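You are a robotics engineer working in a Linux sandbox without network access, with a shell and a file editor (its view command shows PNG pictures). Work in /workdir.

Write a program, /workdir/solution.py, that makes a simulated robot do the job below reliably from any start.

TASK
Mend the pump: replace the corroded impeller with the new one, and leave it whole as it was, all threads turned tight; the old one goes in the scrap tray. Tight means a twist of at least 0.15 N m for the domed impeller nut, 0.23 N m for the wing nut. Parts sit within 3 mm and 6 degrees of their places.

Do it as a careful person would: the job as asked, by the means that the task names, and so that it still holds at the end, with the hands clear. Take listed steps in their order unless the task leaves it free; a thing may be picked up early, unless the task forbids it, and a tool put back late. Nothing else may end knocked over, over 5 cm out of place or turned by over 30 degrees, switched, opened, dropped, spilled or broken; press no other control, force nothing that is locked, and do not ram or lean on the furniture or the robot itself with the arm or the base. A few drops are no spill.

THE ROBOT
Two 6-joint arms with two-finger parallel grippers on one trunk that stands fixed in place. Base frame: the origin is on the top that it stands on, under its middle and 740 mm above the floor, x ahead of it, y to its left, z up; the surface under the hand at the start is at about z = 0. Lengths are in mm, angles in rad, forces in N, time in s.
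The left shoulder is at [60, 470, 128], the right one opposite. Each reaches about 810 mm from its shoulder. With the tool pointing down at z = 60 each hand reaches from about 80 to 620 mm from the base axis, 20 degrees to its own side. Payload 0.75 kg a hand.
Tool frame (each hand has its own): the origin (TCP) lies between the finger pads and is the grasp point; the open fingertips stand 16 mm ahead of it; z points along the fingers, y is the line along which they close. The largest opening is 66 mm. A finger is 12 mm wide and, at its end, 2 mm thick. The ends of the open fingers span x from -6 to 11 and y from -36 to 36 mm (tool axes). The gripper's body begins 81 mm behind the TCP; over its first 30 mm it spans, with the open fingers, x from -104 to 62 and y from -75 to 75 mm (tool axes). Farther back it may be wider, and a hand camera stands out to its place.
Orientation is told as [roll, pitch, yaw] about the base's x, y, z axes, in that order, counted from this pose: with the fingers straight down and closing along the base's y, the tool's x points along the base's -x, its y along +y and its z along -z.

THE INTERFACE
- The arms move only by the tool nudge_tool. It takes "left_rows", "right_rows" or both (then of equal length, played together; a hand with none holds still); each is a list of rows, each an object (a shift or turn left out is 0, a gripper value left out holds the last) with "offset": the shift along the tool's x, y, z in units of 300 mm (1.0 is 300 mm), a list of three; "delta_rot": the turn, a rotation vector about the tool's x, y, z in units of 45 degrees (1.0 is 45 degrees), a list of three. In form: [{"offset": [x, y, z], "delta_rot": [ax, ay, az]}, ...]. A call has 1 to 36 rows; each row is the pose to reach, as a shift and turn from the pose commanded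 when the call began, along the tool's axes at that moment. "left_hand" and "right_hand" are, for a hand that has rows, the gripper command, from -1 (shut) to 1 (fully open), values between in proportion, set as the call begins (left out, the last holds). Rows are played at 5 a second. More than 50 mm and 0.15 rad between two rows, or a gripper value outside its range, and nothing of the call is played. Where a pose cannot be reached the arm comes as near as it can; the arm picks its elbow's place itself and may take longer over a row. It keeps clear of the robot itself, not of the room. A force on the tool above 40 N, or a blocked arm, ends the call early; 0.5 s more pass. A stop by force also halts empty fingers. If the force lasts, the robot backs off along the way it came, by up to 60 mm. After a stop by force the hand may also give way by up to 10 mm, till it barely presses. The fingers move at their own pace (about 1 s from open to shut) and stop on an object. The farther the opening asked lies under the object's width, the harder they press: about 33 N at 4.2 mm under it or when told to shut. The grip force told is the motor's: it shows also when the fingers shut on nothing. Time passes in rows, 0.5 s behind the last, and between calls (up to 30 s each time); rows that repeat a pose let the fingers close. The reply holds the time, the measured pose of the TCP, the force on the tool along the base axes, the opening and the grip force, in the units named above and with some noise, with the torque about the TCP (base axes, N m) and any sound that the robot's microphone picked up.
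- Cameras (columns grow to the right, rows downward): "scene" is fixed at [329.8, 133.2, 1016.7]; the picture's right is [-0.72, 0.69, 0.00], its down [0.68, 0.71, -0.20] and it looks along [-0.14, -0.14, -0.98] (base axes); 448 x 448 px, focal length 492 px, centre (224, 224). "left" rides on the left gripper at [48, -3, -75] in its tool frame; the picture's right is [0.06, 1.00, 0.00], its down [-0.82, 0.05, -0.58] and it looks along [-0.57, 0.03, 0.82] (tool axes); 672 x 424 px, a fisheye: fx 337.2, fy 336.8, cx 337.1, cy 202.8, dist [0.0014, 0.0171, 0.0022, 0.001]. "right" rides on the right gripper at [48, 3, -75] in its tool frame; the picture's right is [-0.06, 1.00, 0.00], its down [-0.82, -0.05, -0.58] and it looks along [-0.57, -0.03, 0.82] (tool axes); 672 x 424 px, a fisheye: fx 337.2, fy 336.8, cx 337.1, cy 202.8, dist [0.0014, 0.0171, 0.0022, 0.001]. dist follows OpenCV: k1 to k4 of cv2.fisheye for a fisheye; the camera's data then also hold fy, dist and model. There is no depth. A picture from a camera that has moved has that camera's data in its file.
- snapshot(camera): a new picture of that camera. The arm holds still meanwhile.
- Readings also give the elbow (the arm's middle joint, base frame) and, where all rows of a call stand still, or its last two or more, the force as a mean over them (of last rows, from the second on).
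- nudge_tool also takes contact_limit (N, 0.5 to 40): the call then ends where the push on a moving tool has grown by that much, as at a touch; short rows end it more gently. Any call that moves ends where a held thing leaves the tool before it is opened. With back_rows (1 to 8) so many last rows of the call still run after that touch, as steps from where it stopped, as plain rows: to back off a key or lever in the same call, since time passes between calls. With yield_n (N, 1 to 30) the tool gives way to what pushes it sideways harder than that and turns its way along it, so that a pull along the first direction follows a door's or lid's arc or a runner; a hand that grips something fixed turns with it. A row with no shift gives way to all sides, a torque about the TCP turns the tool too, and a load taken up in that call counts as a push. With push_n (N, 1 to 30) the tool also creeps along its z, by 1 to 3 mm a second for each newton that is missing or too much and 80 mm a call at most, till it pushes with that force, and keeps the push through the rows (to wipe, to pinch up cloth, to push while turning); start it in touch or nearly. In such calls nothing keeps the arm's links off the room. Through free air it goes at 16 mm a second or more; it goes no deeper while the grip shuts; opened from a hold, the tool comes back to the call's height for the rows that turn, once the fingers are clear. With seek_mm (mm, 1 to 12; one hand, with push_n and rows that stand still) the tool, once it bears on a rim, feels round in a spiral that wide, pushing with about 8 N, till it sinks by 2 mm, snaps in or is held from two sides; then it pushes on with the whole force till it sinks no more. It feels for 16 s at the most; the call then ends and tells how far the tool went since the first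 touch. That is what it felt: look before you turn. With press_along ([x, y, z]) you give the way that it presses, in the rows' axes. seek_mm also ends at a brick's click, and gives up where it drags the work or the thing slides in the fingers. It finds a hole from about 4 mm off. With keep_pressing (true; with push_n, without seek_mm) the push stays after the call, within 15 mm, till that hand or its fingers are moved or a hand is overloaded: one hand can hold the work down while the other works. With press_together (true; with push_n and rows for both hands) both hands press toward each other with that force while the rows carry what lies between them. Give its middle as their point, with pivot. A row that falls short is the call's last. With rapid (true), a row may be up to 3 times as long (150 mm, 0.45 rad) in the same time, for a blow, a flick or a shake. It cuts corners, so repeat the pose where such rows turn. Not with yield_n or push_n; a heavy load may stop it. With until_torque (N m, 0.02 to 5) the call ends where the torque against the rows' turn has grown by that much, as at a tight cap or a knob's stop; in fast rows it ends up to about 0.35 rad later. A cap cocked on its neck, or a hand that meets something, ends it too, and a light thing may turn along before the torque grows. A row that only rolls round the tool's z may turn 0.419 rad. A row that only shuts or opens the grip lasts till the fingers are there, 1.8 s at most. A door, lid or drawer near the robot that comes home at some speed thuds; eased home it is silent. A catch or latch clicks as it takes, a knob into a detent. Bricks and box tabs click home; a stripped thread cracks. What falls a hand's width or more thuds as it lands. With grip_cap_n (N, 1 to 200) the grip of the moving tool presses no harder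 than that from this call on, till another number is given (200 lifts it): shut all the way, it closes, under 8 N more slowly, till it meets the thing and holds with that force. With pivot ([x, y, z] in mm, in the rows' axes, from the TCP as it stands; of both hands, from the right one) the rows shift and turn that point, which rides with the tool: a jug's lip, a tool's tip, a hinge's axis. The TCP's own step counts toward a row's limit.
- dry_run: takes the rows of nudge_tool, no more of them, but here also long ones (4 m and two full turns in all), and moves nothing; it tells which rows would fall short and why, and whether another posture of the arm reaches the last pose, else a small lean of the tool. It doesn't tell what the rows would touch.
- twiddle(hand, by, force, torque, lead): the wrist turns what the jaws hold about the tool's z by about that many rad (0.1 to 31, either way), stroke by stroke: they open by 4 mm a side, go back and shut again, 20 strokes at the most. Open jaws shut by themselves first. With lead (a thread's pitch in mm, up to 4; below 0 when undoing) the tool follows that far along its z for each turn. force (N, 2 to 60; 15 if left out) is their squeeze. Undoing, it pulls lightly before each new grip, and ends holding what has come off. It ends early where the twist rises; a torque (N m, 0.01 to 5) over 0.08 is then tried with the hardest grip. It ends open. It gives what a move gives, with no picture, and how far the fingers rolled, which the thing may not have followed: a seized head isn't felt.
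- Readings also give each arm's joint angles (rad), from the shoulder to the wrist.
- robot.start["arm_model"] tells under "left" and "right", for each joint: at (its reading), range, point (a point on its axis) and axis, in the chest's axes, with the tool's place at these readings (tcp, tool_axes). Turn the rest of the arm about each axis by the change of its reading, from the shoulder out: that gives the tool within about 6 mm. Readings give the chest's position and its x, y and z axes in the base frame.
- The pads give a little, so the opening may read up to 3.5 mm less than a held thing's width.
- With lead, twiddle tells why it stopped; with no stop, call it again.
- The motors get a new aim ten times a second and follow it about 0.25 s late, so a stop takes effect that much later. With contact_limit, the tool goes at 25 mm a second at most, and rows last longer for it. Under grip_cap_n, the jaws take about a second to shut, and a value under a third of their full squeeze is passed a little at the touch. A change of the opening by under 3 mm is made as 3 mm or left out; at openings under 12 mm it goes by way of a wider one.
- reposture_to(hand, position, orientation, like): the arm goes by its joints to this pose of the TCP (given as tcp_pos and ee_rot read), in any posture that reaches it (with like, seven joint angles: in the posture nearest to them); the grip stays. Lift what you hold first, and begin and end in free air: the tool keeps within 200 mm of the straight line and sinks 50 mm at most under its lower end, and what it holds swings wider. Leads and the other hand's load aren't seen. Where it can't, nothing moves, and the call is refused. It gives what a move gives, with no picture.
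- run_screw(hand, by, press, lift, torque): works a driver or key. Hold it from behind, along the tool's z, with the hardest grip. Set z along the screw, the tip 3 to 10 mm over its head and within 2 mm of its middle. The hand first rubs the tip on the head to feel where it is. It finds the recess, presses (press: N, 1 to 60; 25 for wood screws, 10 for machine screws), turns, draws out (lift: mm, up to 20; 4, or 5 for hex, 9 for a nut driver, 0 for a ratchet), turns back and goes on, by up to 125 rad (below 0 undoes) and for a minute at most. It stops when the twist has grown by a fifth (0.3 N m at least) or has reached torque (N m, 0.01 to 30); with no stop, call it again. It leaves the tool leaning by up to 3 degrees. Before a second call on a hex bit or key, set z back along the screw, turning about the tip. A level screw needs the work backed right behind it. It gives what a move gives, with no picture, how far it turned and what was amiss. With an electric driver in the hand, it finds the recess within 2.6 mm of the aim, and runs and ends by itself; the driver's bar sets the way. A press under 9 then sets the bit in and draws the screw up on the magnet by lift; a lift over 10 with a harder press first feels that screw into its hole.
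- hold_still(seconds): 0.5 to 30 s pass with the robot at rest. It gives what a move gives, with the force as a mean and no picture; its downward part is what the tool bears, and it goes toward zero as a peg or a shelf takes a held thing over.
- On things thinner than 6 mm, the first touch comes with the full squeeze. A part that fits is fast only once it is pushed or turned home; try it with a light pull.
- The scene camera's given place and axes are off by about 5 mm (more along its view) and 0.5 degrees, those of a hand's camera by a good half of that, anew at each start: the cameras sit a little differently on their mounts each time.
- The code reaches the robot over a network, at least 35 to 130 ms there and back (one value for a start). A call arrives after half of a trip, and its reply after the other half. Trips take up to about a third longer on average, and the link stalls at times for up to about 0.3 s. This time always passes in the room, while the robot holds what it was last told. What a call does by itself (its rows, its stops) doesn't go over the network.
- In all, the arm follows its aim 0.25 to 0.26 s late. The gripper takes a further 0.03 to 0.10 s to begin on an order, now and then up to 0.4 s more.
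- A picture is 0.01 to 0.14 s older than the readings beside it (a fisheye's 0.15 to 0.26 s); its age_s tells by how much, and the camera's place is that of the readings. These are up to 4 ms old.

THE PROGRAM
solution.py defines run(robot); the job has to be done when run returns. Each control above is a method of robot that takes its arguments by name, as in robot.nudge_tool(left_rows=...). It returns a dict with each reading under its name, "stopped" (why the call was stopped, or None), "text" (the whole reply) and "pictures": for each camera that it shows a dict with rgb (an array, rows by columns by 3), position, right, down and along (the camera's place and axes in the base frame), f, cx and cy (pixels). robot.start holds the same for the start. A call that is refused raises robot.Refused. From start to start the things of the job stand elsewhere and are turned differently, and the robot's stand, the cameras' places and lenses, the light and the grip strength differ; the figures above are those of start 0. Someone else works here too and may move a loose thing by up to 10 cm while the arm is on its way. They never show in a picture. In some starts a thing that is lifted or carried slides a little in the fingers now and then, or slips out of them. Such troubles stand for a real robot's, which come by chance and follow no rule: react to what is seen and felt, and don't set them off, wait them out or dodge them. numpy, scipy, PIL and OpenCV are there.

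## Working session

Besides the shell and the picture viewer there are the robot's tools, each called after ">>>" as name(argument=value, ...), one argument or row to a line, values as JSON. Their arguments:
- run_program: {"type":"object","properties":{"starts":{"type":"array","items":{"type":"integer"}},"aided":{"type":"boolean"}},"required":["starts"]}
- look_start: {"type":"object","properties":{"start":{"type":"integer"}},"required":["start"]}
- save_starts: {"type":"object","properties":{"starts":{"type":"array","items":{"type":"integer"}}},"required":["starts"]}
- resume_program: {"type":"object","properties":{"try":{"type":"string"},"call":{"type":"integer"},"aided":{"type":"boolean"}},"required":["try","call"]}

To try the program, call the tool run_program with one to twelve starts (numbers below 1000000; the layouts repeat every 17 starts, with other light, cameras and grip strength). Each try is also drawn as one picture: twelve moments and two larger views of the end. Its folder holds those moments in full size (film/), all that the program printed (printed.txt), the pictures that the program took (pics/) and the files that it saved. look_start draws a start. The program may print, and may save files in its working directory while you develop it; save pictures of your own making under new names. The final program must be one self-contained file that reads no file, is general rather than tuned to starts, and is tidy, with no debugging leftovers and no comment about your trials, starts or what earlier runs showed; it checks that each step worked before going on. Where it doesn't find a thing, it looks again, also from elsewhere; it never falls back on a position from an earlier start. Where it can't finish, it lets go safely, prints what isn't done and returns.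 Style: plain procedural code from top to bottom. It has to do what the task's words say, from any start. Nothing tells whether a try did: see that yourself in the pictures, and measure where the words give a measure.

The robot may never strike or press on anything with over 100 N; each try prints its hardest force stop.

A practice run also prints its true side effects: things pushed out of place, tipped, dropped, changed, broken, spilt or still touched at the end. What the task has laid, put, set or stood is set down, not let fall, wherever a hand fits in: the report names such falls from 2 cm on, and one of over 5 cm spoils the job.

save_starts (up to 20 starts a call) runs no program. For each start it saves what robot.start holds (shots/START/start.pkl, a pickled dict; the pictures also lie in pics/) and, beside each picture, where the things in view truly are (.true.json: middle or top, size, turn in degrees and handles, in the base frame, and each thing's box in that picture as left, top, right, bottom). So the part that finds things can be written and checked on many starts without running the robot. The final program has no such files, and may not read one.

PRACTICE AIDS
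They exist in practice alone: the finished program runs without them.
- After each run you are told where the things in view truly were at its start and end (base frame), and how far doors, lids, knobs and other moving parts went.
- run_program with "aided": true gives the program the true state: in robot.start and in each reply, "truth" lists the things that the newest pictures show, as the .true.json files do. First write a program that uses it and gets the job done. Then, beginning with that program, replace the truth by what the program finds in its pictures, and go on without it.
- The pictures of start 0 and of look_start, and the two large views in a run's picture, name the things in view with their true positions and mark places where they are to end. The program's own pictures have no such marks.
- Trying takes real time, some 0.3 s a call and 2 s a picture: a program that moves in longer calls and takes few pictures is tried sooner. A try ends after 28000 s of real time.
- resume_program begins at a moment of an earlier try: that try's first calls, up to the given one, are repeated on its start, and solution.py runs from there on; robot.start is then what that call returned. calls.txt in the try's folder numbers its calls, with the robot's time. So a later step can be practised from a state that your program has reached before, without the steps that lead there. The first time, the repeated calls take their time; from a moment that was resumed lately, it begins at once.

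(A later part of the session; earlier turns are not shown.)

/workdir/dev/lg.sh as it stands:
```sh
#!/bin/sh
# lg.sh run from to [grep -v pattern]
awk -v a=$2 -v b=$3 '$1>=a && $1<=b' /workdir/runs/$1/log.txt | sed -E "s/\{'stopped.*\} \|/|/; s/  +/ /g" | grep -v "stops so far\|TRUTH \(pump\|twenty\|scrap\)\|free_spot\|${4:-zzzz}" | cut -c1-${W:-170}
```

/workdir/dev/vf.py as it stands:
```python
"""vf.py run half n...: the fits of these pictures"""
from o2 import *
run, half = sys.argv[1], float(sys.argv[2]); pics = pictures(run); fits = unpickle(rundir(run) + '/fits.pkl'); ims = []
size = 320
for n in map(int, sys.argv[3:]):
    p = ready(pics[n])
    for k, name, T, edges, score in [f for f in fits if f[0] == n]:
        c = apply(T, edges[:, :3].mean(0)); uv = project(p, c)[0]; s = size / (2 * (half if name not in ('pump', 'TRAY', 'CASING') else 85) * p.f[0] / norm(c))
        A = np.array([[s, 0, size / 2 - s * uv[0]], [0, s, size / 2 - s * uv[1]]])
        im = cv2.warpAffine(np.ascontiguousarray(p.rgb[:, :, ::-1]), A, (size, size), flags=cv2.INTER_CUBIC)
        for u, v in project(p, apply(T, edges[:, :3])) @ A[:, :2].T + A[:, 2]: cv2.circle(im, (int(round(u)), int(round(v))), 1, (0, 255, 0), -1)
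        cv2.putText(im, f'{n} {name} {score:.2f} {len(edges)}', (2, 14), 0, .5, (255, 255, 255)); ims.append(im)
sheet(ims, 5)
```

```bash
cd /workdir/dev; W=200 ./lg.sh 029_start0 291 470 "shut_on\|trim\|hover\|release\|best_target" | grep -v "score 0.[12]" | sed -E 's/F \[.*//' | head -230
```

```text
 291 595.1 ======== drop 0 wing nut
 291 595.1 - plan wing nut [12] [right] => [right, ns] 
 291 595.1 > take wing nut right ns
 292 600.5 - travel left [310.1 399.5 320. ] yaw -0.0 lean 0.0 => | l [306.2 402.8 321.9] yaw -0.1 lean 1.4 q6 0.23 
 293 605.7 - travel right [ 250. -218.1 68.3] yaw 89.2 lean 0.0 42 => | r [ 249.2 -213.9 70.6] yaw 89.9 lean 1.1 q6 -0.65 
 294 605.7 fit WING_NUT pic294 score 0.57 n 202 [ 249.9 -218.5 -5. ] yaw -91.0 lean 0.7 off [ 0.5 -0.1 -4.3 0.3 0.7 -0.2]
 294 605.7 - see_loose pic294 wing nut => True 
 295 607.6 - travel right [ 249.9 -218.6 30. ] yaw 89.0 lean 0.0 42 => | r [ 250.3 -216.1 30.7] yaw 89.2 lean 0.1 q6 -0.66 
 296 607.6 fit WING_NUT pic296 score 0.46 n 203 [ 249.5 -218. -3.6] yaw -90.9 lean 0.7 off [-0.5 -0.2 1.4 -0.5 0.5 0.1]
 296 607.6 - see_loose pic296 wing nut => True 
 302 613.7 TRUTH wing nut (255.0, -220.0, 11.0, -91.0, 0)
 303 615.4 fit WING_NUT pic303 score 0.44 n 163 [ 251.5 -217.7 -2.3] yaw -91.7 lean 0.2 off [-0.5 2.2 1.1 -0.2 0.2 -0.9]
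 303 615.4 fit WING_NUT pic303 score 0.53 n 169 [ 251.5 -219.3 0.4] yaw -91.0 lean 0.9 off 
 304 615.4 TRUTH wing nut (253.0, -221.0, 57.0, -91.0, 1)
 305 617.6 TRUTH wing nut (242.0, -331.0, 11.0, -91.0, 0)
 305 617.6 TRUTH wing nut (207.0, -165.0, 172.0, -91.0, 1)
 305 620.5 - travel right [ 201.6 -163.5 179. ] yaw 89.1 lean 0.5 => | r [ 203.8 -164.9 177.3] yaw 88.9 lean 0.6 q6 -0.46 
 306 620.5 TRUTH wing nut (207.0, -166.0, 11.0, -91.0, 0)
 306 620.5 !! None ['heard: thud']
 306 621.7 DROPPED at [ 203.7 -165.5 161.1]
 306 621.7 > hunt wing nut
 307 626.9 - travel right [ 232.1 -155.4 225. ] yaw -160.3 lean 0.0 66 => | r [ 232.5 -153.9 224.8] yaw -160.0 lean 0.2 q6 -2.46 
 308 626.9 fit WING_NUT pic308 score 0.72 n 171 [ 204.9 -166.4 -0.8] yaw 88.5 lean 0.5 off 
 308 626.9 - find wing nut [pic308] [] => True 
 308 626.9 > inspect wing nut
 310 639.7 - travel right [ 205. -166.5 67.2] yaw -60.0 lean 0.0 42 => | r [ 204.4 -165.3 66.9] yaw -60.3 lean 0.2 q6 2.14 
 311 639.7 fit WING_NUT pic311 score 0.65 n 188 [ 204.2 -165.7 -1.5] yaw 89.1 lean 0.3 off 
 311 639.7 - see_loose pic311 wing nut => True 
 311 639.7 - plan wing nut [12] [right] => [right, ns] 
 311 639.7 > take wing nut right ns
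 312 643.8 - travel right [ 204.1 -171.9 68.8] yaw -90.9 lean 2.9 42 => | r [ 205. -173.7 66.8] yaw -91.3 lean 2.8 q6 2.64 
 313 643.8 fit WING_NUT pic313 score 0.69 n 191 [ 203.7 -165.5 -0.6] yaw 89.3 lean 1.0 off [ 0.1 0.3 0.9 1. -0.3 0.2]
 313 643.8 - see_loose pic313 wing nut => True 
 314 645.7 - travel right [ 203.8 -170.1 35.8] yaw -90.7 lean 2.9 42 => | r [ 204.9 -170.5 35.7] yaw -90.7 lean 2.7 q6 2.64 
 315 645.7 fit WING_NUT pic315 score 0.61 n 189 [ 203.8 -165.1 0. ] yaw 90.1 lean 0.5 off [ 0.5 -0. 0.6 0.5 -0.1 0.8]
 315 645.7 - see_loose pic315 wing nut => True 
 318 648.7 TRUTH wing nut (207.0, -165.0, 11.0, -91.0, 0)
 319 650.3 TRUTH wing nut (242.0, -331.0, 11.0, -91.0, 0)
 319 650.3 fit WING_NUT pic319 score 0.63 n 158 [ 203.6 -164.9 1. ] yaw 89.6 lean 0.3 off [ 1. 0.5 0.8 0.2 -0.1 -0.4]
 319 650.3 fit WING_NUT pic319 score 0.62 n 171 [ 203.6 -164.8 0.8] yaw 89.7 lean 1.8 off 
 320 650.3 TRUTH wing nut (206.0, -168.0, 58.0, -91.0, 0)
 320 652.6 > put_aside wing nut [right]
 321 652.6 TRUTH wing nut (232.0, -230.0, 71.0, -1.0, 1)
 321 657.2 - travel right [ 234.8 -229.9 79.5] yaw 0.6 lean 2.8 => | r [ 232.6 -229.7 79.9] yaw 0.7 lean 2.9 q6 0.84 
 322 657.2 fit WING_NUT pic322 score 0.61 n 154 [ 228. -229.5 61.1] yaw 179.6 lean 0.4 off [ 0. -0.2 0.2 0.4 0.6 -0.5]
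 322 657.2 fit WING_NUT pic322 score 0.61 n 152 [ 228.2 -229.5 61. ] yaw 179.5 lean 0.9 off 
 322 657.2 > set_down wing nut [ 230. -230. 0.] yaw 180.0 lean 0.0
 323 657.2 TRUTH wing nut (235.0, -231.0, 24.0, -1.0, 1)
 323 659.4 - travel right [ 235. -230.2 33.2] yaw 1.1 lean 3.4 => | r [ 235.9 -230.6 33.1] yaw 0.9 lean 3.7 q6 0.80 
 324 659.4 TRUTH wing nut (242.0, -331.0, 11.0, -91.0, 0)
 324 659.4 fit WING_NUT pic324 score 0.61 n 154 [ 231.1 -230.8 13.3] yaw 178.3 lean 0.3 off [-0.1 0.3 -0.6 -0. 0.1 -1.4]
 324 659.4 fit WING_NUT pic324 score 0.60 n 153 [ 231.2 -230.8 13.1] yaw 178.3 lean 0.3 off 
 325 659.4 TRUTH wing nut (235.0, -231.0, 14.0, 1.0, 1)
 326 661.2 TRUTH wing nut (236.0, -230.0, 11.0, 1.0, 1)
 327 662.6 TRUTH wing nut (236.0, -230.0, 11.0, 1.0, 0)
 327 664.1 - press right 4.50 => None | r [ 236.7 -228.7 19.6] yaw 2.7 lean 3.4 q6 0.78 
 328 664.1 TRUTH wing nut (242.0, -331.0, 11.0, -91.0, 0)
 328 664.1 TRUTH wing nut (236.0, -229.0, 11.0, 1.0, 0)
 331 668.5 fit WING_NUT pic331 score 0.56 n 207 [ 233.2 -228.3 -2. ] yaw -178.6 lean 0.2 off [-1.2 -0.3 -2. -0.2 -0.1 1.2]
 331 668.5 - see_loose pic331 wing nut => True 
 331 668.5 - plan wing nut [12] [right] => [right, ns] 
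 331 668.5 > take wing nut right ns
 332 670.3 - travel right [ 233.2 -228.3 67. ] yaw 1.4 lean 0.0 42 => | r [ 233.4 -228.5 66.6] yaw 1.3 lean 0.3 q6 0.88 
 333 670.3 fit WING_NUT pic333 score 0.59 n 194 [ 232.3 -228.9 -0.5] yaw -179.5 lean 0.2 off [ 0.9 0.6 1.5 -0.2 0. -0.9]
 333 670.3 - see_loose pic333 wing nut => True 
 334 672.2 - travel right [ 232.3 -228.9 34.5] yaw 0.5 lean 0.0 42 => | r [ 233.2 -229.1 33.6] yaw 0.8 lean 0.3 q6 0.90 
 335 672.2 fit WING_NUT pic335 score 0.61 n 204 [ 232.5 -228. 0.1] yaw -179.8 lean 0.8 off [-0.1 -0.8 0.6 -0.6 0.4 -0.3]
 335 672.2 - see_loose pic335 wing nut => True 
 341 679.0 fit WING_NUT pic341 score 0.55 n 162 [ 232.2 -228.4 0.3] yaw 179.8 lean 0.6 off [ 0.2 0.1 0.1 0.1 -0.5 -0.4]
 341 679.0 fit WING_NUT pic341 score 0.56 n 156 [ 232. -228.4 0.6] yaw 179.8 lean 1.3 off 
 342 679.0 TRUTH wing nut (235.0, -230.0, 57.0, 1.0, 0)
 342 681.2 PRINT drop 0 wing nut: recovered in 60 s (235.0, -230.0, 57.0, 1.0, 0)
 342 681.2 > put_aside wing nut [right]
 343 681.2 TRUTH wing nut (232.0, -230.0, 71.0, 1.0, 1)
 343 682.4 - travel right [ 230. -229.9 79.3] yaw 0.0 lean 0.7 => | r [ 228.9 -230. 79.3] yaw 0.1 lean 0.9 q6 0.93 
 344 682.4 TRUTH wing nut (242.0, -331.0, 11.0, -91.0, 0)
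 344 682.4 fit WING_NUT pic344 score 0.57 n 163 [ 229. -230.2 60.6] yaw -178.4 lean 0.6 off [ 0.1 -0.1 0.5 0.7 -0. 1.6]
 344 682.4 fit WING_NUT pic344 score 0.61 n 156 [ 229.1 -230.3 60. ] yaw -178.4 lean 3.4 off 
 344 682.4 > set_down wing nut [ 230. -230. 0.] yaw 180.0 lean 0.0
 345 682.4 TRUTH wing nut (235.0, -230.0, 23.0, -1.0, 1)
 345 684.6 - travel right [ 230. -230.1 32.8] yaw -1.6 lean 0.9 => | r [ 231. -229.5 31.6] yaw -1.7 lean 0.9 q6 0.96 
 346 684.6 fit WING_NUT pic346 score 0.57 n 161 [ 231.1 -229.5 12.4] yaw -180.0 lean 0.2 off [-0.1 -0. -0.6 -0. -0. 0.3]
 346 684.6 fit WING_NUT pic346 score 0.56 n 166 [ 231.3 -229.5 12.6] yaw -179.9 lean 3.9 off 
 347 684.6 TRUTH wing nut (234.0, -231.0, 15.0, -1.0, 1)
 348 686.4 TRUTH wing nut (234.0, -232.0, 11.0, -1.0, 1)
 349 687.9 TRUTH wing nut (242.0, -331.0, 11.0, -91.0, 0)
 349 687.9 TRUTH wing nut (234.0, -231.0, 11.0, -1.0, 0)
 349 689.3 - press right 4.50 => None | r [ 230.2 -230.6 19.1] yaw -2.0 lean 1.0 q6 0.96 
 353 694.1 fit WING_NUT pic353 score 0.67 n 198 [ 230.7 -230.9 0.1] yaw 178.7 lean 0.6 off [-0.2 0.4 0.2 -0.5 0.2 -1.1]
 353 694.1 - see_loose pic353 wing nut => True 
 353 694.1 ======== drop 1 domed nut
 353 694.1 - plan domed nut [12] [right] => [right, ns] 
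 353 694.1 > take domed nut right ns
 354 697.9 - travel right [ 171.8 -270.8 70.7] yaw 30.1 lean 0.0 35 => | r [ 171.6 -270.7 69.2] yaw 30.4 lean 0.1 q6 0.49 
 355 697.9 fit DOMED_NUT pic355 score 0.57 n 117 [ 171.6 -271.4 0.4] yaw 150.1 lean 0.2 off [-0.2 0.5 -0.5 -0. -0.2 0. ]
 355 697.9 - see_loose pic355 domed nut => True 
 356 699.8 - travel right [ 171.7 -271.4 36.2] yaw 30.1 lean 0.0 35 => | r [ 172.3 -271.5 36.6] yaw 30.3 lean 0.2 q6 0.49 
 357 699.8 fit DOMED_NUT pic357 score 0.63 n 112 [ 171.6 -270.7 0.3] yaw 150.1 lean 0.2 off [ 0.3 -0.5 -0.1 0. -0.2 -0. ]
 357 699.8 - see_loose pic357 domed nut => True 
 361 704.0 TRUTH domed impeller nut (175.0, -271.0, 10.0, 150.0, 0)
 362 705.6 fit DOMED_NUT pic362 score 0.50 n 74 [ 171.3 -270.1 0. ] yaw 150.0 lean 0.2 off [ 0.4 -0.4 -0.6 0.1 -0.1 -0. ]
 362 705.6 fit DOMED_NUT pic362 score 0.52 n 74 [ 171.3 -269.8 -0.4] yaw 150.0 lean 0.6 off 
 363 705.6 TRUTH domed impeller nut (175.0, -271.0, 56.0, 150.0, 0)
 364 707.9 TRUTH domed impeller nut (163.0, -224.0, 152.0, 151.0, 0)
 364 710.8 - travel right [ 161.1 -223.4 164.3] yaw 30.0 lean 0.5 => | r [ 159.8 -223.2 161.9] yaw 30.1 lean 0.2 q6 0.62 
 365 710.8 TRUTH domed impeller nut (178.0, -209.0, 10.0, 136.0, 90)
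 365 710.8 !! None ['heard: thud']
 365 712.1 DROPPED at [ 160.1 -223.1 142.5]
 365 712.1 > hunt domed nut
 366 716.8 - travel right [ 148.4 -195.4 225. ] yaw -67.1 lean 0.0 66 => | r [ 147.5 -196.6 225.5] yaw -67.2 lean 0.1 q6 2.40 
 367 716.8 fit DOMED_NUT pic367 score 0.57 n 117 [435.6 -6.8 7.3] yaw 25.3 lean 89.5 off 
 367 716.8 fit DOMED_NUT pic367 score 0.56 n 106 [ 177.3 -205.8 12.8] yaw -46.9 lean 90.0 off 
 367 716.8 fit DOMED_NUT pic367 score 0.48 n 109 [-117.9 -417.2 9.6] yaw 38.2 lean 89.6 off 
 367 716.8 - find domed nut [pic367] [] => True 
 367 716.8 > inspect domed nut
 368 725.7 - travel right [439.9 -43.6 58.2] yaw 90.0 lean 28.6 35 => | r [445. -46.3 56.1] yaw 90.0 lean 28.7 q6 -1.13 
 369 725.7 - see_loose pic369 domed nut => False 
 370 731.3 - travel right [ 132.5 -234.7 225. ] yaw 22.9 lean 0.0 66 => | r [ 130.1 -237.1 224.1] yaw 22.9 lean 1.1 q6 0.85 
 371 731.3 fit DOMED_NUT pic371 score 0.43 n 42 [ 89.1 -248. 9.3] yaw 100.5 lean 90.0 off 
 371 731.3 fit DOMED_NUT pic371 score 0.52 n 126 [ 168.4 -216.5 11.1] yaw 138.5 lean 89.8 off 
 371 731.3 - find domed nut [pic371] [[439.9 -15.8 7.3]] => True 
 371 731.3 > inspect domed nut
 372 736.9 - travel right [ 175. -209. 69.1] yaw 90.0 lean 0.0 35 => | r [ 177.6 -208.5 69.1] yaw 89.9 lean 0.4 q6 -0.46 
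 373 736.9 fit DOMED_NUT pic373 score 0.41 n 118 [ 167.6 -215. 10.9] yaw -47.2 lean 90.0 off 
 373 736.9 - see_loose pic373 domed nut => True 
 373 736.9 - plan domed nut [12] [right] => None 
 373 736.9 - plan domed nut [12] [right] => None 
 373 736.9 - plan domed nut [12] [left] => None 
 373 736.9 - plan domed nut [[ 170. -280. 10.1] yaw 149.9 lean 90.0, [ 170. -280. 10.1] yaw 127.0 lean 90.0, [ 170. -280. 10.1] yaw 172.8 lean 90.0] [right] => [right, ns] 
 373 736.9 > take domed nut right ns
 374 741.4 - travel right [ 163.2 -219.3 73. ] yaw 44.8 lean 15.1 35 => | r [ 163. -219. 71.2] yaw 44.9 lean 15.2 q6 0.58 
 375 741.4 fit DOMED_NUT pic375 score 0.43 n 123 [ 168.4 -214.3 9.4] yaw 135.1 lean 89.7 off [-0. -1.4 1. -0.3 0.1 0. ]
 375 741.4 - see_loose pic375 domed nut => True 
 376 743.4 - travel right [ 170.3 -212.4 38.8] yaw 44.9 lean 15.1 35 => | r [ 171.1 -213.7 39.8] yaw 44.3 lean 15.0 q6 0.59 
 377 743.4 fit DOMED_NUT pic377 score 0.38 n 122 [ 169.1 -213.6 8.4] yaw 135.0 lean 89.6 off [ 0. -1. 1. -0.4 0.1 0. ]
 377 743.4 - see_loose pic377 domed nut => False 
 377 743.4 PRINT Mishap: the domed nut is not where it was.
 377 743.4 > back_off
 379 748.0 > hunt domed nut
 380 753.8 - travel right [ 164.6 -179.3 225. ] yaw -68.7 lean 0.0 66 => | r [ 162.3 -179.4 224.5] yaw -68.1 lean 0.2 q6 2.38 
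 381 753.8 fit DOMED_NUT pic381 score 0.70 n 48 [ 186.7 -134.8 10.4] yaw 176.6 lean 89.8 off 
 381 753.8 fit DOMED_NUT pic381 score 0.57 n 115 [451. 6.8 9.3] yaw 25.2 lean 89.7 off 
 381 753.8 fit DOMED_NUT pic381 score 0.38 n 90 [ 56.7 -259. 14.6] yaw 34.3 lean 89.3 off 
 381 753.8 fit DOMED_NUT pic381 score 0.54 n 104 [ 177.8 -207. 9.9] yaw -44.9 lean 89.1 off 
 381 753.8 - find domed nut [pic381] [] => True 
 381 753.8 > inspect domed nut
 382 759.1 - travel right [ 309.9 -399.5 320. ] yaw -0.0 lean 0.0 => | r [ 310.4 -403.7 317.5] yaw 0.0 lean 1.2 q6 0.21 
 383 764.0 - travel left [431.2 11.7 60.2] yaw -30.0 lean 28.6 35 => | l [424.8 4.3 57.1] yaw -30.7 lean 28.9 q6 0.60 
 384 764.0 fit DOMED_NUT pic384 score 0.32 n 31 [478.5 15.1 23.3] yaw -61.0 lean 89.9 off 
 384 764.0 - see_loose pic384 domed nut => False 
 385 769.3 - travel left [310.1 399.5 320. ] yaw -0.0 lean 0.0 => | l [306.2 402.2 322.9] yaw -0.4 lean 1.4 q6 0.23 
 386 772.0 - travel right [ 147.5 -218.1 225. ] yaw 21.3 lean 0.0 66 => | r [ 143.5 -213.9 229.5] yaw 21.6 lean 1.3 q6 0.85 
 387 772.0 fit DOMED_NUT pic387 score 0.52 n 34 [ 148. -473.8 16.4] yaw 176.5 lean 90.0 off 
 387 772.0 fit DOMED_NUT pic387 score 0.54 n 117 [ 168.1 -216.7 12.7] yaw -41.5 lean 89.7 off 
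 387 772.0 - find domed nut [pic387] [[455.3 -2.2 9.3]] => True 
 387 772.0 > inspect domed nut
 388 779.6 - travel right [ 174.7 -209.2 70.7] yaw -90.0 lean 0.0 35 => | r [ 177.4 -210.3 68.2] yaw -90.6 lean 0.5 q6 2.69 
 389 779.6 fit DOMED_NUT pic389 score 0.45 n 97 [ 168.5 -214.3 12.2] yaw -45.8 lean 89.9 off 
 389 779.6 - see_loose pic389 domed nut => True 
 389 779.6 - plan domed nut [12] [right] => None 
 389 779.6 - plan domed nut [12] [right] => None 
 389 779.6 - plan domed nut [12] [left] => None 
 389 779.6 - plan domed nut [[ 170. -280. 10.1] yaw 149.9 lean 90.0, [ 170. -280. 10.1] yaw 127.0 lean 90.0, [ 170. -280. 10.1] yaw 172.8 lean 90.0] [right] => [right, ns] 
 389 779.6 > take domed nut right ns
 390 786.3 - travel right [ 164.1 -218.7 74.2] yaw 44.9 lean 15.1 35 => | r [ 163.7 -220.1 76.3] yaw 45.0 lean 15.7 q6 0.57 
 391 786.3 fit DOMED_NUT pic391 score 0.38 n 124 [ 168.8 -214.1 8.8] yaw 135.1 lean 89.6 off [-0.1 -3.2 0.3 -0.4 -0.1 0. ]
 391 786.3 - see_loose pic391 domed nut => True 
 392 788.3 - travel right [ 170.7 -212.2 38.2] yaw 44.9 lean 15.1 35 => | r [ 170.1 -212.5 37. ] yaw 45.2 lean 15.0 q6 0.58 
 393 788.3 fit DOMED_NUT pic393 score 0.38 n 121 [ 169.4 -213.4 8.1] yaw 135.0 lean 89.6 off [ 0.2 -0.7 0.9 -0.4 0. 0. ]
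 393 788.3 - see_loose pic393 domed nut => True 
 395 790.2 TRUTH domed impeller nut (178.0, -210.0, 10.0, 135.0, 90)
 396 791.9 fit DOMED_NUT pic396 score 0.48 n 89 [ 169.8 -214.5 8.6] yaw 115.8 lean 89.7 off [-1.2 0.1 -0.3 -0.4 -0. 0. ]
 396 791.9 fit DOMED_NUT pic396 score 0.50 n 89 [ 169.4 -214.9 9.2] yaw 130.9 lean 88.4 off 
 397 791.9 TRUTH domed impeller nut (172.0, -216.0, 56.0, 135.0, 90)
 397 794.1 > put_aside domed nut [right]
 398 794.1 TRUTH domed impeller nut (177.0, -276.0, 70.0, 127.0, 91)
 398 796.0 - travel right [ 175.4 -275.8 83. ] yaw 37.1 lean 14.4 => | r [ 173.1 -276.1 81.4] yaw 37.3 lean 14.5 q6 0.55 
 399 796.0 fit DOMED_NUT pic399 score 0.60 n 92 [ 166.8 -280.8 69.8] yaw -83.3 lean 89.2 off [ 0. 0.7 -1. 0.7 -0.1 0. ]
 399 796.0 fit DOMED_NUT pic399 score 0.61 n 92 [ 167. -280.7 69.6] yaw -64.6 lean 87.9 off 
 399 796.0 > set_down domed nut [ 170. -280. 10.1] yaw 127.0 lean 90.0
 400 796.0 TRUTH domed impeller nut (179.0, -275.0, 24.0, 127.0, 90)
 400 798.4 - travel right [ 176.1 -275.3 36.3] yaw 37.2 lean 15.1 => | r [ 175.4 -274.7 35.6] yaw 37.3 lean 14.9 q6 0.63 
 401 798.4 fit DOMED_NUT pic401 score 0.50 n 91 [ 169.3 -279.3 23.9] yaw 105.1 lean 89.7 off [ 0. 0.4 0. -0.7 0.1 0. ]
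 401 798.4 fit DOMED_NUT pic401 score 0.53 n 90 [ 169.5 -279.1 23.7] yaw 124.0 lean 87.6 off 
 402 798.4 TRUTH domed impeller nut (181.0, -277.0, 14.0, 127.0, 90)
 403 800.2 TRUTH domed impeller nut (182.0, -277.0, 10.0, 127.0, 90)
 404 801.7 TRUTH domed impeller nut (184.0, -274.0, 10.0, 126.0, 90)
 404 803.1 - press right 4.50 => None | r [ 179.8 -272.7 20.4] yaw 36.9 lean 15.6 q6 0.67 
 405 803.1 TRUTH domed impeller nut (184.0, -273.0, 10.0, 126.0, 90)
 408 807.5 fit DOMED_NUT pic408 score 0.50 n 122 [ 174.2 -278.1 9.3] yaw 126.9 lean 89.7 off [-0.7 0.5 -0.8 -0.3 0.4 0. ]
 408 807.5 - see_loose pic408 domed nut => True 
 408 807.5 - plan domed nut [12] [right] => None 
 408 807.5 - plan domed nut [12] [right] => None 
 408 807.5 - plan domed nut [12] [left] => None 
 408 807.5 - plan domed nut [[ 170. -280. 10.1] yaw 149.9 lean 90.0, [ 170. -280. 10.1] yaw 127.0 lean 90.0, [ 170. -280. 10.1] yaw 172.8 lean 90.0] [right] => [right, ns] 
 408 807.5 > take domed nut right ns
 409 811.0 - travel right [ 190.4 -266. 71.6] yaw 36.9 lean 8.9 35 => | r [ 190. -265.7 68.6] yaw 37.3 lean 8.9 q6 0.24 
 410 811.0 fit DOMED_NUT pic410 score 0.50 n 104 [ 173.7 -278.2 9.7] yaw 126.9 lean 88.5 off [ 0.3 0.7 -0.5 -1.5 -0. -0. ]
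 410 811.0 - see_loose pic410 domed nut => True 
 411 812.9 - travel right [ 185.7 -269.2 38.7] yaw 36.9 lean 8.9 35 => | r [ 186.7 -269.5 38.3] yaw 36.7 lean 9.0 q6 0.25 
 412 812.9 fit DOMED_NUT pic412 score 0.49 n 114 [ 172.9 -278.4 11.4] yaw -54.4 lean 90.0 off [ 0.2 1.3 -0.8 0. -0.2 0. ]
 412 812.9 - see_loose pic412 domed nut => True 
 419 820.7 fit DOMED_NUT pic419 score 0.41 n 88 [ 172.5 -277.6 9.7] yaw 97.9 lean 89.8 off [ 0.7 -1.5 0.2 -0.2 -0.2 0. ]
 419 820.7 fit DOMED_NUT pic419 score 0.47 n 85 [ 172.9 -277.5 8.7] yaw 121.4 lean 88.8 off 
 420 820.7 TRUTH domed impeller nut (189.0, -269.0, 56.0, 126.0, 90)
 420 823.1 > put_aside domed nut [right]
 421 823.1 TRUTH domed impeller nut (179.0, -272.0, 71.0, 149.0, 90)
 421 825.5 - travel right [ 176. -270.2 84.2] yaw 59.7 lean 9.5 => | r [ 176.4 -269.6 85.1] yaw 59.4 lean 9.2 q6 -0.03 
 422 825.5 fit DOMED_NUT pic422 score 0.47 n 87 [ 170.8 -279.2 70.2] yaw 138.8 lean 89.4 off [-0.6 -0.9 0.4 -0.4 -0.4 -0. ]
 422 825.5 fit DOMED_NUT pic422 score 0.51 n 84 [ 172. -277.9 66.5] yaw 148.0 lean 84.9 off 
 422 825.5 > set_down domed nut [ 170. -280. 10.1] yaw 149.9 lean 90.0
 423 825.5 TRUTH domed impeller nut (177.0, -275.0, 24.0, 150.0, 91)
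 423 827.8 - travel right [ 175.4 -270.1 39. ] yaw 60.2 lean 9.9 => | r [ 175.2 -271.7 38. ] yaw 60.4 lean 10.2 q6 -0.04 
 424 827.8 fit DOMED_NUT pic424 score 0.39 n 86 [ 169.5 -281.4 23.7] yaw 66.4 lean 90.0 off [ 0.2 0.5 -0.1 -0.4 0.1 -0. ]
 424 827.8 fit DOMED_NUT pic424 score 0.42 n 85 [ 171.7 -280.5 20.3] yaw 147.6 lean 82.5 off 
 425 827.8 TRUTH domed impeller nut (178.0, -273.0, 14.0, 150.0, 91)
 426 829.7 TRUTH domed impeller nut (179.0, -272.0, 10.0, 150.0, 91)
 427 831.2 TRUTH domed impeller nut (179.0, -272.0, 10.0, 150.0, 90)
 427 832.7 - press right 4.50 => None | r [ 176.7 -268.6 23.3] yaw 60.3 lean 10.3 q6 -0.04 
 431 837.1 fit DOMED_NUT pic431 score 0.45 n 110 [ 170.5 -279.2 11.5] yaw -28.7 lean 90.0 off [ 0.4 2.4 -0.9 0. -0.3 -0. ]
 431 837.1 - see_loose pic431 domed nut => True 
 431 837.1 - plan domed nut [12] [right] => None 
 431 837.1 - plan domed nut [12] [right] => None 
 431 837.1 - plan domed nut [12] [left] => None 
 431 837.1 - plan domed nut [[ 170. -280. 10.1] yaw 149.9 lean 90.0, [ 170. -280. 10.1] yaw 127.0 lean 90.0, [ 170. -280. 10.1] yaw 172.8 lean 90.0] [right] => [right, ns] 
 431 837.1 > take domed nut right ns
 432 839.2 - travel right [ 180.6 -261.6 73.7] yaw 59.9 lean 8.9 35 => | r [ 179.6 -261. 74.1] yaw 60.2 lean 9.1 q6 -0.04 
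 433 839.2 fit DOMED_NUT pic433 score 0.40 n 104 [ 171.1 -279. 9.6] yaw 149.9 lean 88.6 off [-0.5 -1.6 0.4 -1.4 -0. 0. ]
 433 839.2 - see_loose pic433 domed nut => True 
 434 841.2 - travel right [ 178.6 -266.1 38.6] yaw 59.8 lean 8.9 35 => | r [ 178.9 -265.2 37.2] yaw 59.8 lean 8.9 q6 -0.04 
```

```bash
cd /workdir/dev; W=200 ./lg.sh 029_start0 466 526 "hover\|release\|best_target" | grep -v "score 0.[12]" | head -100; python vf.py 029_start0 22 367 371 373 375 377 389 391 408 410 412 419 424 431
```

```text
 466 938.0 fit DOMED_NUT pic466 score 0.00 n 0 [ 183.7 -117.8 26.5] yaw 73.0 lean 90.0 off 
 466 938.0 fit DOMED_NUT pic466 score 0.00 n 0 [ 183.4 -116.9 26. ] yaw -61.4 lean 82.7 off 
 466 938.0 fit DOMED_NUT pic466 score 0.38 n 71 [ 172.9 -103.2 36.9] yaw 72.4 lean 36.8 off 
 466 938.0 fit DOMED_NUT pic466 score 0.46 n 82 [ 175.5 -102.3 60.4] yaw 49.3 lean 50.8 off 
 466 938.0 fit DOMED_NUT pic466 score 0.49 n 80 [ 176.4 -105.6 61.8] yaw 62.9 lean 53.5 off 
 466 938.0 - see_loose pic466 domed nut => True 
 466 938.0 - plan domed nut [12] [right] => None 
 466 938.0 - plan domed nut [12] [right] => None 
 466 938.0 - plan domed nut [12] [left] => None 
 466 938.0 - plan domed nut [[ 170. -280. 10.1] yaw 149.9 lean 90.0, [ 170. -280. 10.1] yaw 127.0 lean 90.0, [ 170. -280. 10.1] yaw 172.8 lean 90.0] [right] => None 
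 466 938.0 - plan domed nut [6] [left] => None 
 466 938.0 - plan domed nut [24] [right] => None 
 466 938.0 - plan domed nut [24] [left] => None 
 466 938.0 PRINT drop 1 domed nut: FAILED no hand can get at the domed nut
 466 938.0 > back_off
 469 945.4 - travel left [310.1 399.5 320. ] yaw -0.0 lean 0.0 => | l [311.6 397.5 317.1] yaw -0.0 lean 0.4 q6 0.26 F [-1.0, -0.6, -1.0] T [-0.03, -0.04, -0.07] w 35.2 g 0.1
 470 951.0 - travel right [ 309.9 -399.5 320. ] yaw -0.0 lean 0.0 => | r [ 360.3 -355.3 303.4] yaw 12.2 lean 10.6 q6 0.05 F [-1.5, -0.1, -1.6] T [0.03, -0.03, 0.03] w 46.8 g 0.0
 470 951.0 ======== drop 2 wing nut
 470 951.0 - plan wing nut [12] [right] => [right, ns] 
 470 951.0 > take wing nut right ns
 471 955.9 - travel right [ 239.1 -329.6 68.7] yaw 89.6 lean 0.0 42 => | r [ 198.4 -356. 83.4] yaw 93.3 lean 1.0 q6 -0.97 F [1.2, 0.9, 1.1] T [-0.01, 0.01, -0.01] w 41.9 g 0.0
 472 955.9 fit WING_NUT pic472 score 0.79 n 72 [ 238.4 -330.3 -0.9] yaw -91.7 lean 0.4 off [ 0.6 -0.7 -0.6 0. -0.4 -1.3]
 472 955.9 - see_loose pic472 wing nut => True 
 473 955.9 TRUTH wing nut (170.0, -368.0, 11.0, -91.0, 0)
 473 958.3 - travel right [ 238.4 -330.2 34.1] yaw 88.3 lean 0.0 42 => | r [ 224.2 -340.4 32.7] yaw 87.6 lean 0.4 q6 -0.91 F [-0.1, -0.2, 1.3] T [0.0, 0.02, 0.05] w 41.9 g 0.1
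 474 958.3 fit WING_NUT pic474 score 0.04 n 141 [ 243. -324.6 3.6] yaw -91.8 lean 0.1 off [-5.8 4.4 4.5 -0. 0.1 -0.1]
 474 958.3 - see_loose pic474 wing nut => False 
 474 958.3 PRINT Mishap: the wing nut is not where it was.
 474 958.3 > back_off
 476 963.0 > hunt wing nut
 477 967.7 - travel right [ 268.2 -333.9 225. ] yaw 173.1 lean 0.0 66 => | r [ 315.9 -309.4 199.7] yaw 172.8 lean 0.9 q6 -2.49 F [-2.0, -0.4, -1.4] T [0.02, -0.02, -0.05] w 65.8 g 0.1
 478 967.7 fit WING_NUT pic478 score 0.65 n 198 [ 166.8 -370.1 -0.2] yaw 89.7 lean 0.7 off 
 478 967.7 - find wing nut [pic478] [] => True 
 478 967.7 > inspect wing nut
 479 974.7 - travel right [ 166.9 -370.1 67.8] yaw 60.0 lean 0.0 42 => | r [ 151. -381.4 86.7] yaw 59.8 lean 0.6 q6 -0.31 F [0.3, 0.4, 0.6] T [-0.02, 0.02, 0.04] w 41.9 g 0.1
 480 974.7 fit WING_NUT pic480 score 0.66 n 198 [ 166.7 -368.6 -0.1] yaw 88.9 lean 0.3 off 
 480 974.7 - see_loose pic480 wing nut => True 
 480 974.7 - plan wing nut [12] [right] => [right, ns] 
 480 974.7 > take wing nut right ns
 481 983.9 - travel right [ 166.6 -368.5 68.9] yaw -91.1 lean 0.0 42 => | r [ 162.4 -373.3 75.8] yaw -91.2 lean 0.3 q6 2.30 F [0.2, 0.3, 1.1] T [0.0, -0.01, -0.01] w 41.9 g 0.2
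 482 983.9 fit WING_NUT pic482 score 0.66 n 194 [ 166.8 -369.2 -1.7] yaw 89.7 lean 0.3 off [-0.7 -0.2 -1.5 0.2 0.1 0.8]
 482 983.9 - see_loose pic482 wing nut => True 
 483 985.1 - travel right [ 166.8 -369.2 33.3] yaw -90.3 lean 0.0 42 => | r [ 162.1 -373.5 75.4] yaw -91.2 lean 0.3 q6 2.30 F [1.6, 0.7, 0.7] T [-0.01, 0.01, -0.07] w 41.9 g 0.1
 484 985.1 fit WING_NUT pic484 score 0.65 n 193 [ 167. -369.2 -1.6] yaw 89.4 lean 0.3 off [ 0.1 -0.2 0. 0.2 0.2 -0.2]
 484 985.1 - see_loose pic484 wing nut => True 
 489 995.7 - trim right [ 167. -369.1 17.4] yaw -90.6 lean 0.0 1.00 => None | miss [ 10.2 9. -68.1 -0.1 -0.4 1.2]
 490 997.3 PRINT Mishap: the fingers closed to 0.0 mm instead of 15.7.
 490 997.3 > back_off
 492 1001.7 > hunt wing nut
 493 1004.4 - travel right [ 168. -339.1 225. ] yaw -91.7 lean 0.0 66 => | r [ 263.7 -256.7 163.4] yaw -93.7 lean 1.0 q6 2.41 F [0.7, -0.2, -0.9] T [0.04, -0.04, 0.02] w 65.7 g 0.0
 494 1004.4 fit WING_NUT pic494 score 0.65 n 187 [ 167.5 -369.3 0.1] yaw 87.9 lean 0.6 off 
 494 1004.4 - find wing nut [pic494] [] => True 
 494 1004.4 > inspect wing nut
 495 1012.6 - travel right [ 167.6 -369.3 68.1] yaw 30.0 lean 0.0 42 => | r [ 145. -387.4 120.5] yaw 30.3 lean 0.5 q6 0.21 F [0.4, 1.9, 0.8] T [-0.01, 0.0, -0.03] w 41.7 g 0.0
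 496 1012.6 fit WING_NUT pic496 score 0.74 n 195 [ 167.1 -368.4 -0.3] yaw 88.8 lean 0.6 off 
 496 1012.6 - see_loose pic496 wing nut => True 
 496 1012.6 - plan wing nut [12] [right] => [right, ns] 
 496 1012.6 > take wing nut right ns
 497 1021.3 - travel right [ 167. -368.4 68.7] yaw -91.2 lean 0.0 42 => | r [ 129.2 -400.1 102.9] yaw -92.1 lean 0.2 q6 2.35 F [0.4, 0.3, 1.5] T [0.03, -0.01, 0.01] w 41.7 g 0.0
 498 1021.3 fit WING_NUT pic498 score 0.63 n 124 [ 166.7 -368.9 -0.2] yaw 89.2 lean 0.3 off [-0.5 0.3 0.1 -0.3 0.1 0.4]
 498 1021.3 - see_loose pic498 wing nut => True 
 499 1023.5 - travel right [ 166.7 -368.9 34.8] yaw -90.8 lean 0.0 42 => | r [ 152. -380.5 97.7] yaw -90.2 lean 0.5 q6 2.30 F [0.9, 1.8, -0.5] T [0.02, -0.05, -0.07] w 41.7 g 0.0
 500 1023.5 fit WING_NUT pic500 score 0.65 n 173 [ 166.8 -369.3 -1.1] yaw 89.9 lean 0.8 off [-0.5 -0.3 -0.9 0.8 -0.2 0.7]
 500 1023.5 - see_loose pic500 wing nut => True 
 505 1031.8 - trim right [ 166.9 -369.4 17.9] yaw -90.1 lean 0.0 1.00 => None | miss [ 6.8 8. -66.1 -0.4 0.5 0.1]
 506 1033.2 PRINT Mishap: the fingers closed to 0.0 mm instead of 15.7.
 506 1033.2 > back_off
 508 1037.5 > hunt wing nut
 509 1037.5 !! stopped in row 6 (right hand): the force on the tool passed its limit at 58 N (the readings are from after the stop); the commanded pose is now the measured one ['stopped in row 6 (righ
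 510 1039.5 TRUTH wing nut (170.0, -368.0, 11.0, -92.0, 0)
 510 1039.5 !! stopped in row 3 (right hand): the force on the tool passed its limit at 47 N (the readings are from after the stop); the commanded pose is now the measured one ['stopped in row 3 (righ
 511 1040.9 TRUTH wing nut (171.0, -368.0, 11.0, -93.0, 0)
 511 1040.9 TRUTH wing nut (234.0, -231.0, 11.0, -1.0, 0)
 511 1040.9 !! stopped in row 3 (right hand): the force on the tool passed its limit at 47 N (the readings are from after the stop); the commanded pose is now the measured one ['stopped in row 3 (righ
 512 1042.4 !! stopped in row 3 (right hand): the force on the tool passed its limit at 46 N (the readings are from after the stop); the commanded pose is now the measured one ['stopped in row 3 (righ
 513 1044.0 !! stopped in row 3 (right hand): the force on the tool passed its limit at 47 N (the readings are from after the stop); the commanded pose is now the measured one ['stopped in row 3 (righ
 514 1045.4 !! stopped in row 3 (right hand): the force on the tool passed its limit at 47 N (the readings are from after the stop); the commanded pose is now the measured one ['stopped in row 3 (righ
 515 1046.9 !! stopped in row 3 (right hand): the force on the tool passed its limit at 59 N (the readings are from after the stop); the commanded pose is now the measured one ['stopped in row 3 (righ
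 516 1048.5 !! stopped in row 3 (right hand): the force on the tool passed its limit at 50 N (the readings are from after the stop); the commanded pose is now the measured one ['stopped in row 3 (righ
 517 1050.0 !! stopped in row 3 (right hand): the force on the tool passed its limit at 47 N (the readings are from after the stop); the commanded pose is now the measured one ['stopped in row 3 (righ
 518 1051.6 !! stopped in row 3 (right hand): the force on the tool passed its limit at 56 N (the readings are from after the stop); the commanded pose is now the measured one ['stopped in row 3 (righ
 519 1053.1 TRUTH wing nut (171.0, -368.0, 11.0, -94.0, 0)
 519 1053.1 !! stopped in row 3 (right hand): the force on the tool passed its limit at 54 N (the readings are from after the stop); the commanded pose is now the measured one ['stopped in row 3 (righ
 520 1054.6 TRUTH wing nut (171.0, -368.0, 11.0, -95.0, 0)
 520 1054.6 !! stopped in row 3 (right hand): the force on the tool passed its limit at 52 N (the readings are from after the stop); the commanded pose is now the measured one ['stopped in row 3 (righ
 521 1056.0 - find wing nut [pic521] [] => False 
 521 1056.0 PRINT drop 2 wing nut: FAILED the wing nut is nowhere to be seen
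 521 1056.0 > back_off
 523 1057.6 !! stopped in row 5 (right hand): the force on the tool passed its limit at 52 N (the readings are from after the stop); the commanded pose is now the measured one ['stopped in row 5 (righ
 523 1059.5 PRINT Mishap: stopped in row 5 (right hand): the force on the tool passed its limit at 52 N (the readings are from after the stop); the commanded pose is now the measured one.
 523 1059.5 > back_off
 525 1061.0 !! stopped in row 5 (right hand): the force on the tool passed its limit at 58 N (the readings are from after the stop); the commanded pose is now the measured one ['stopped in row 5 (righ
 525 1063.0 PRINT Mishap: stopped in row 5 (right hand): the force on the tool passed its limit at 58 N (the readings are from after the stop); the commanded pose is now the measured one.
 525 1063.0 > back_off
```

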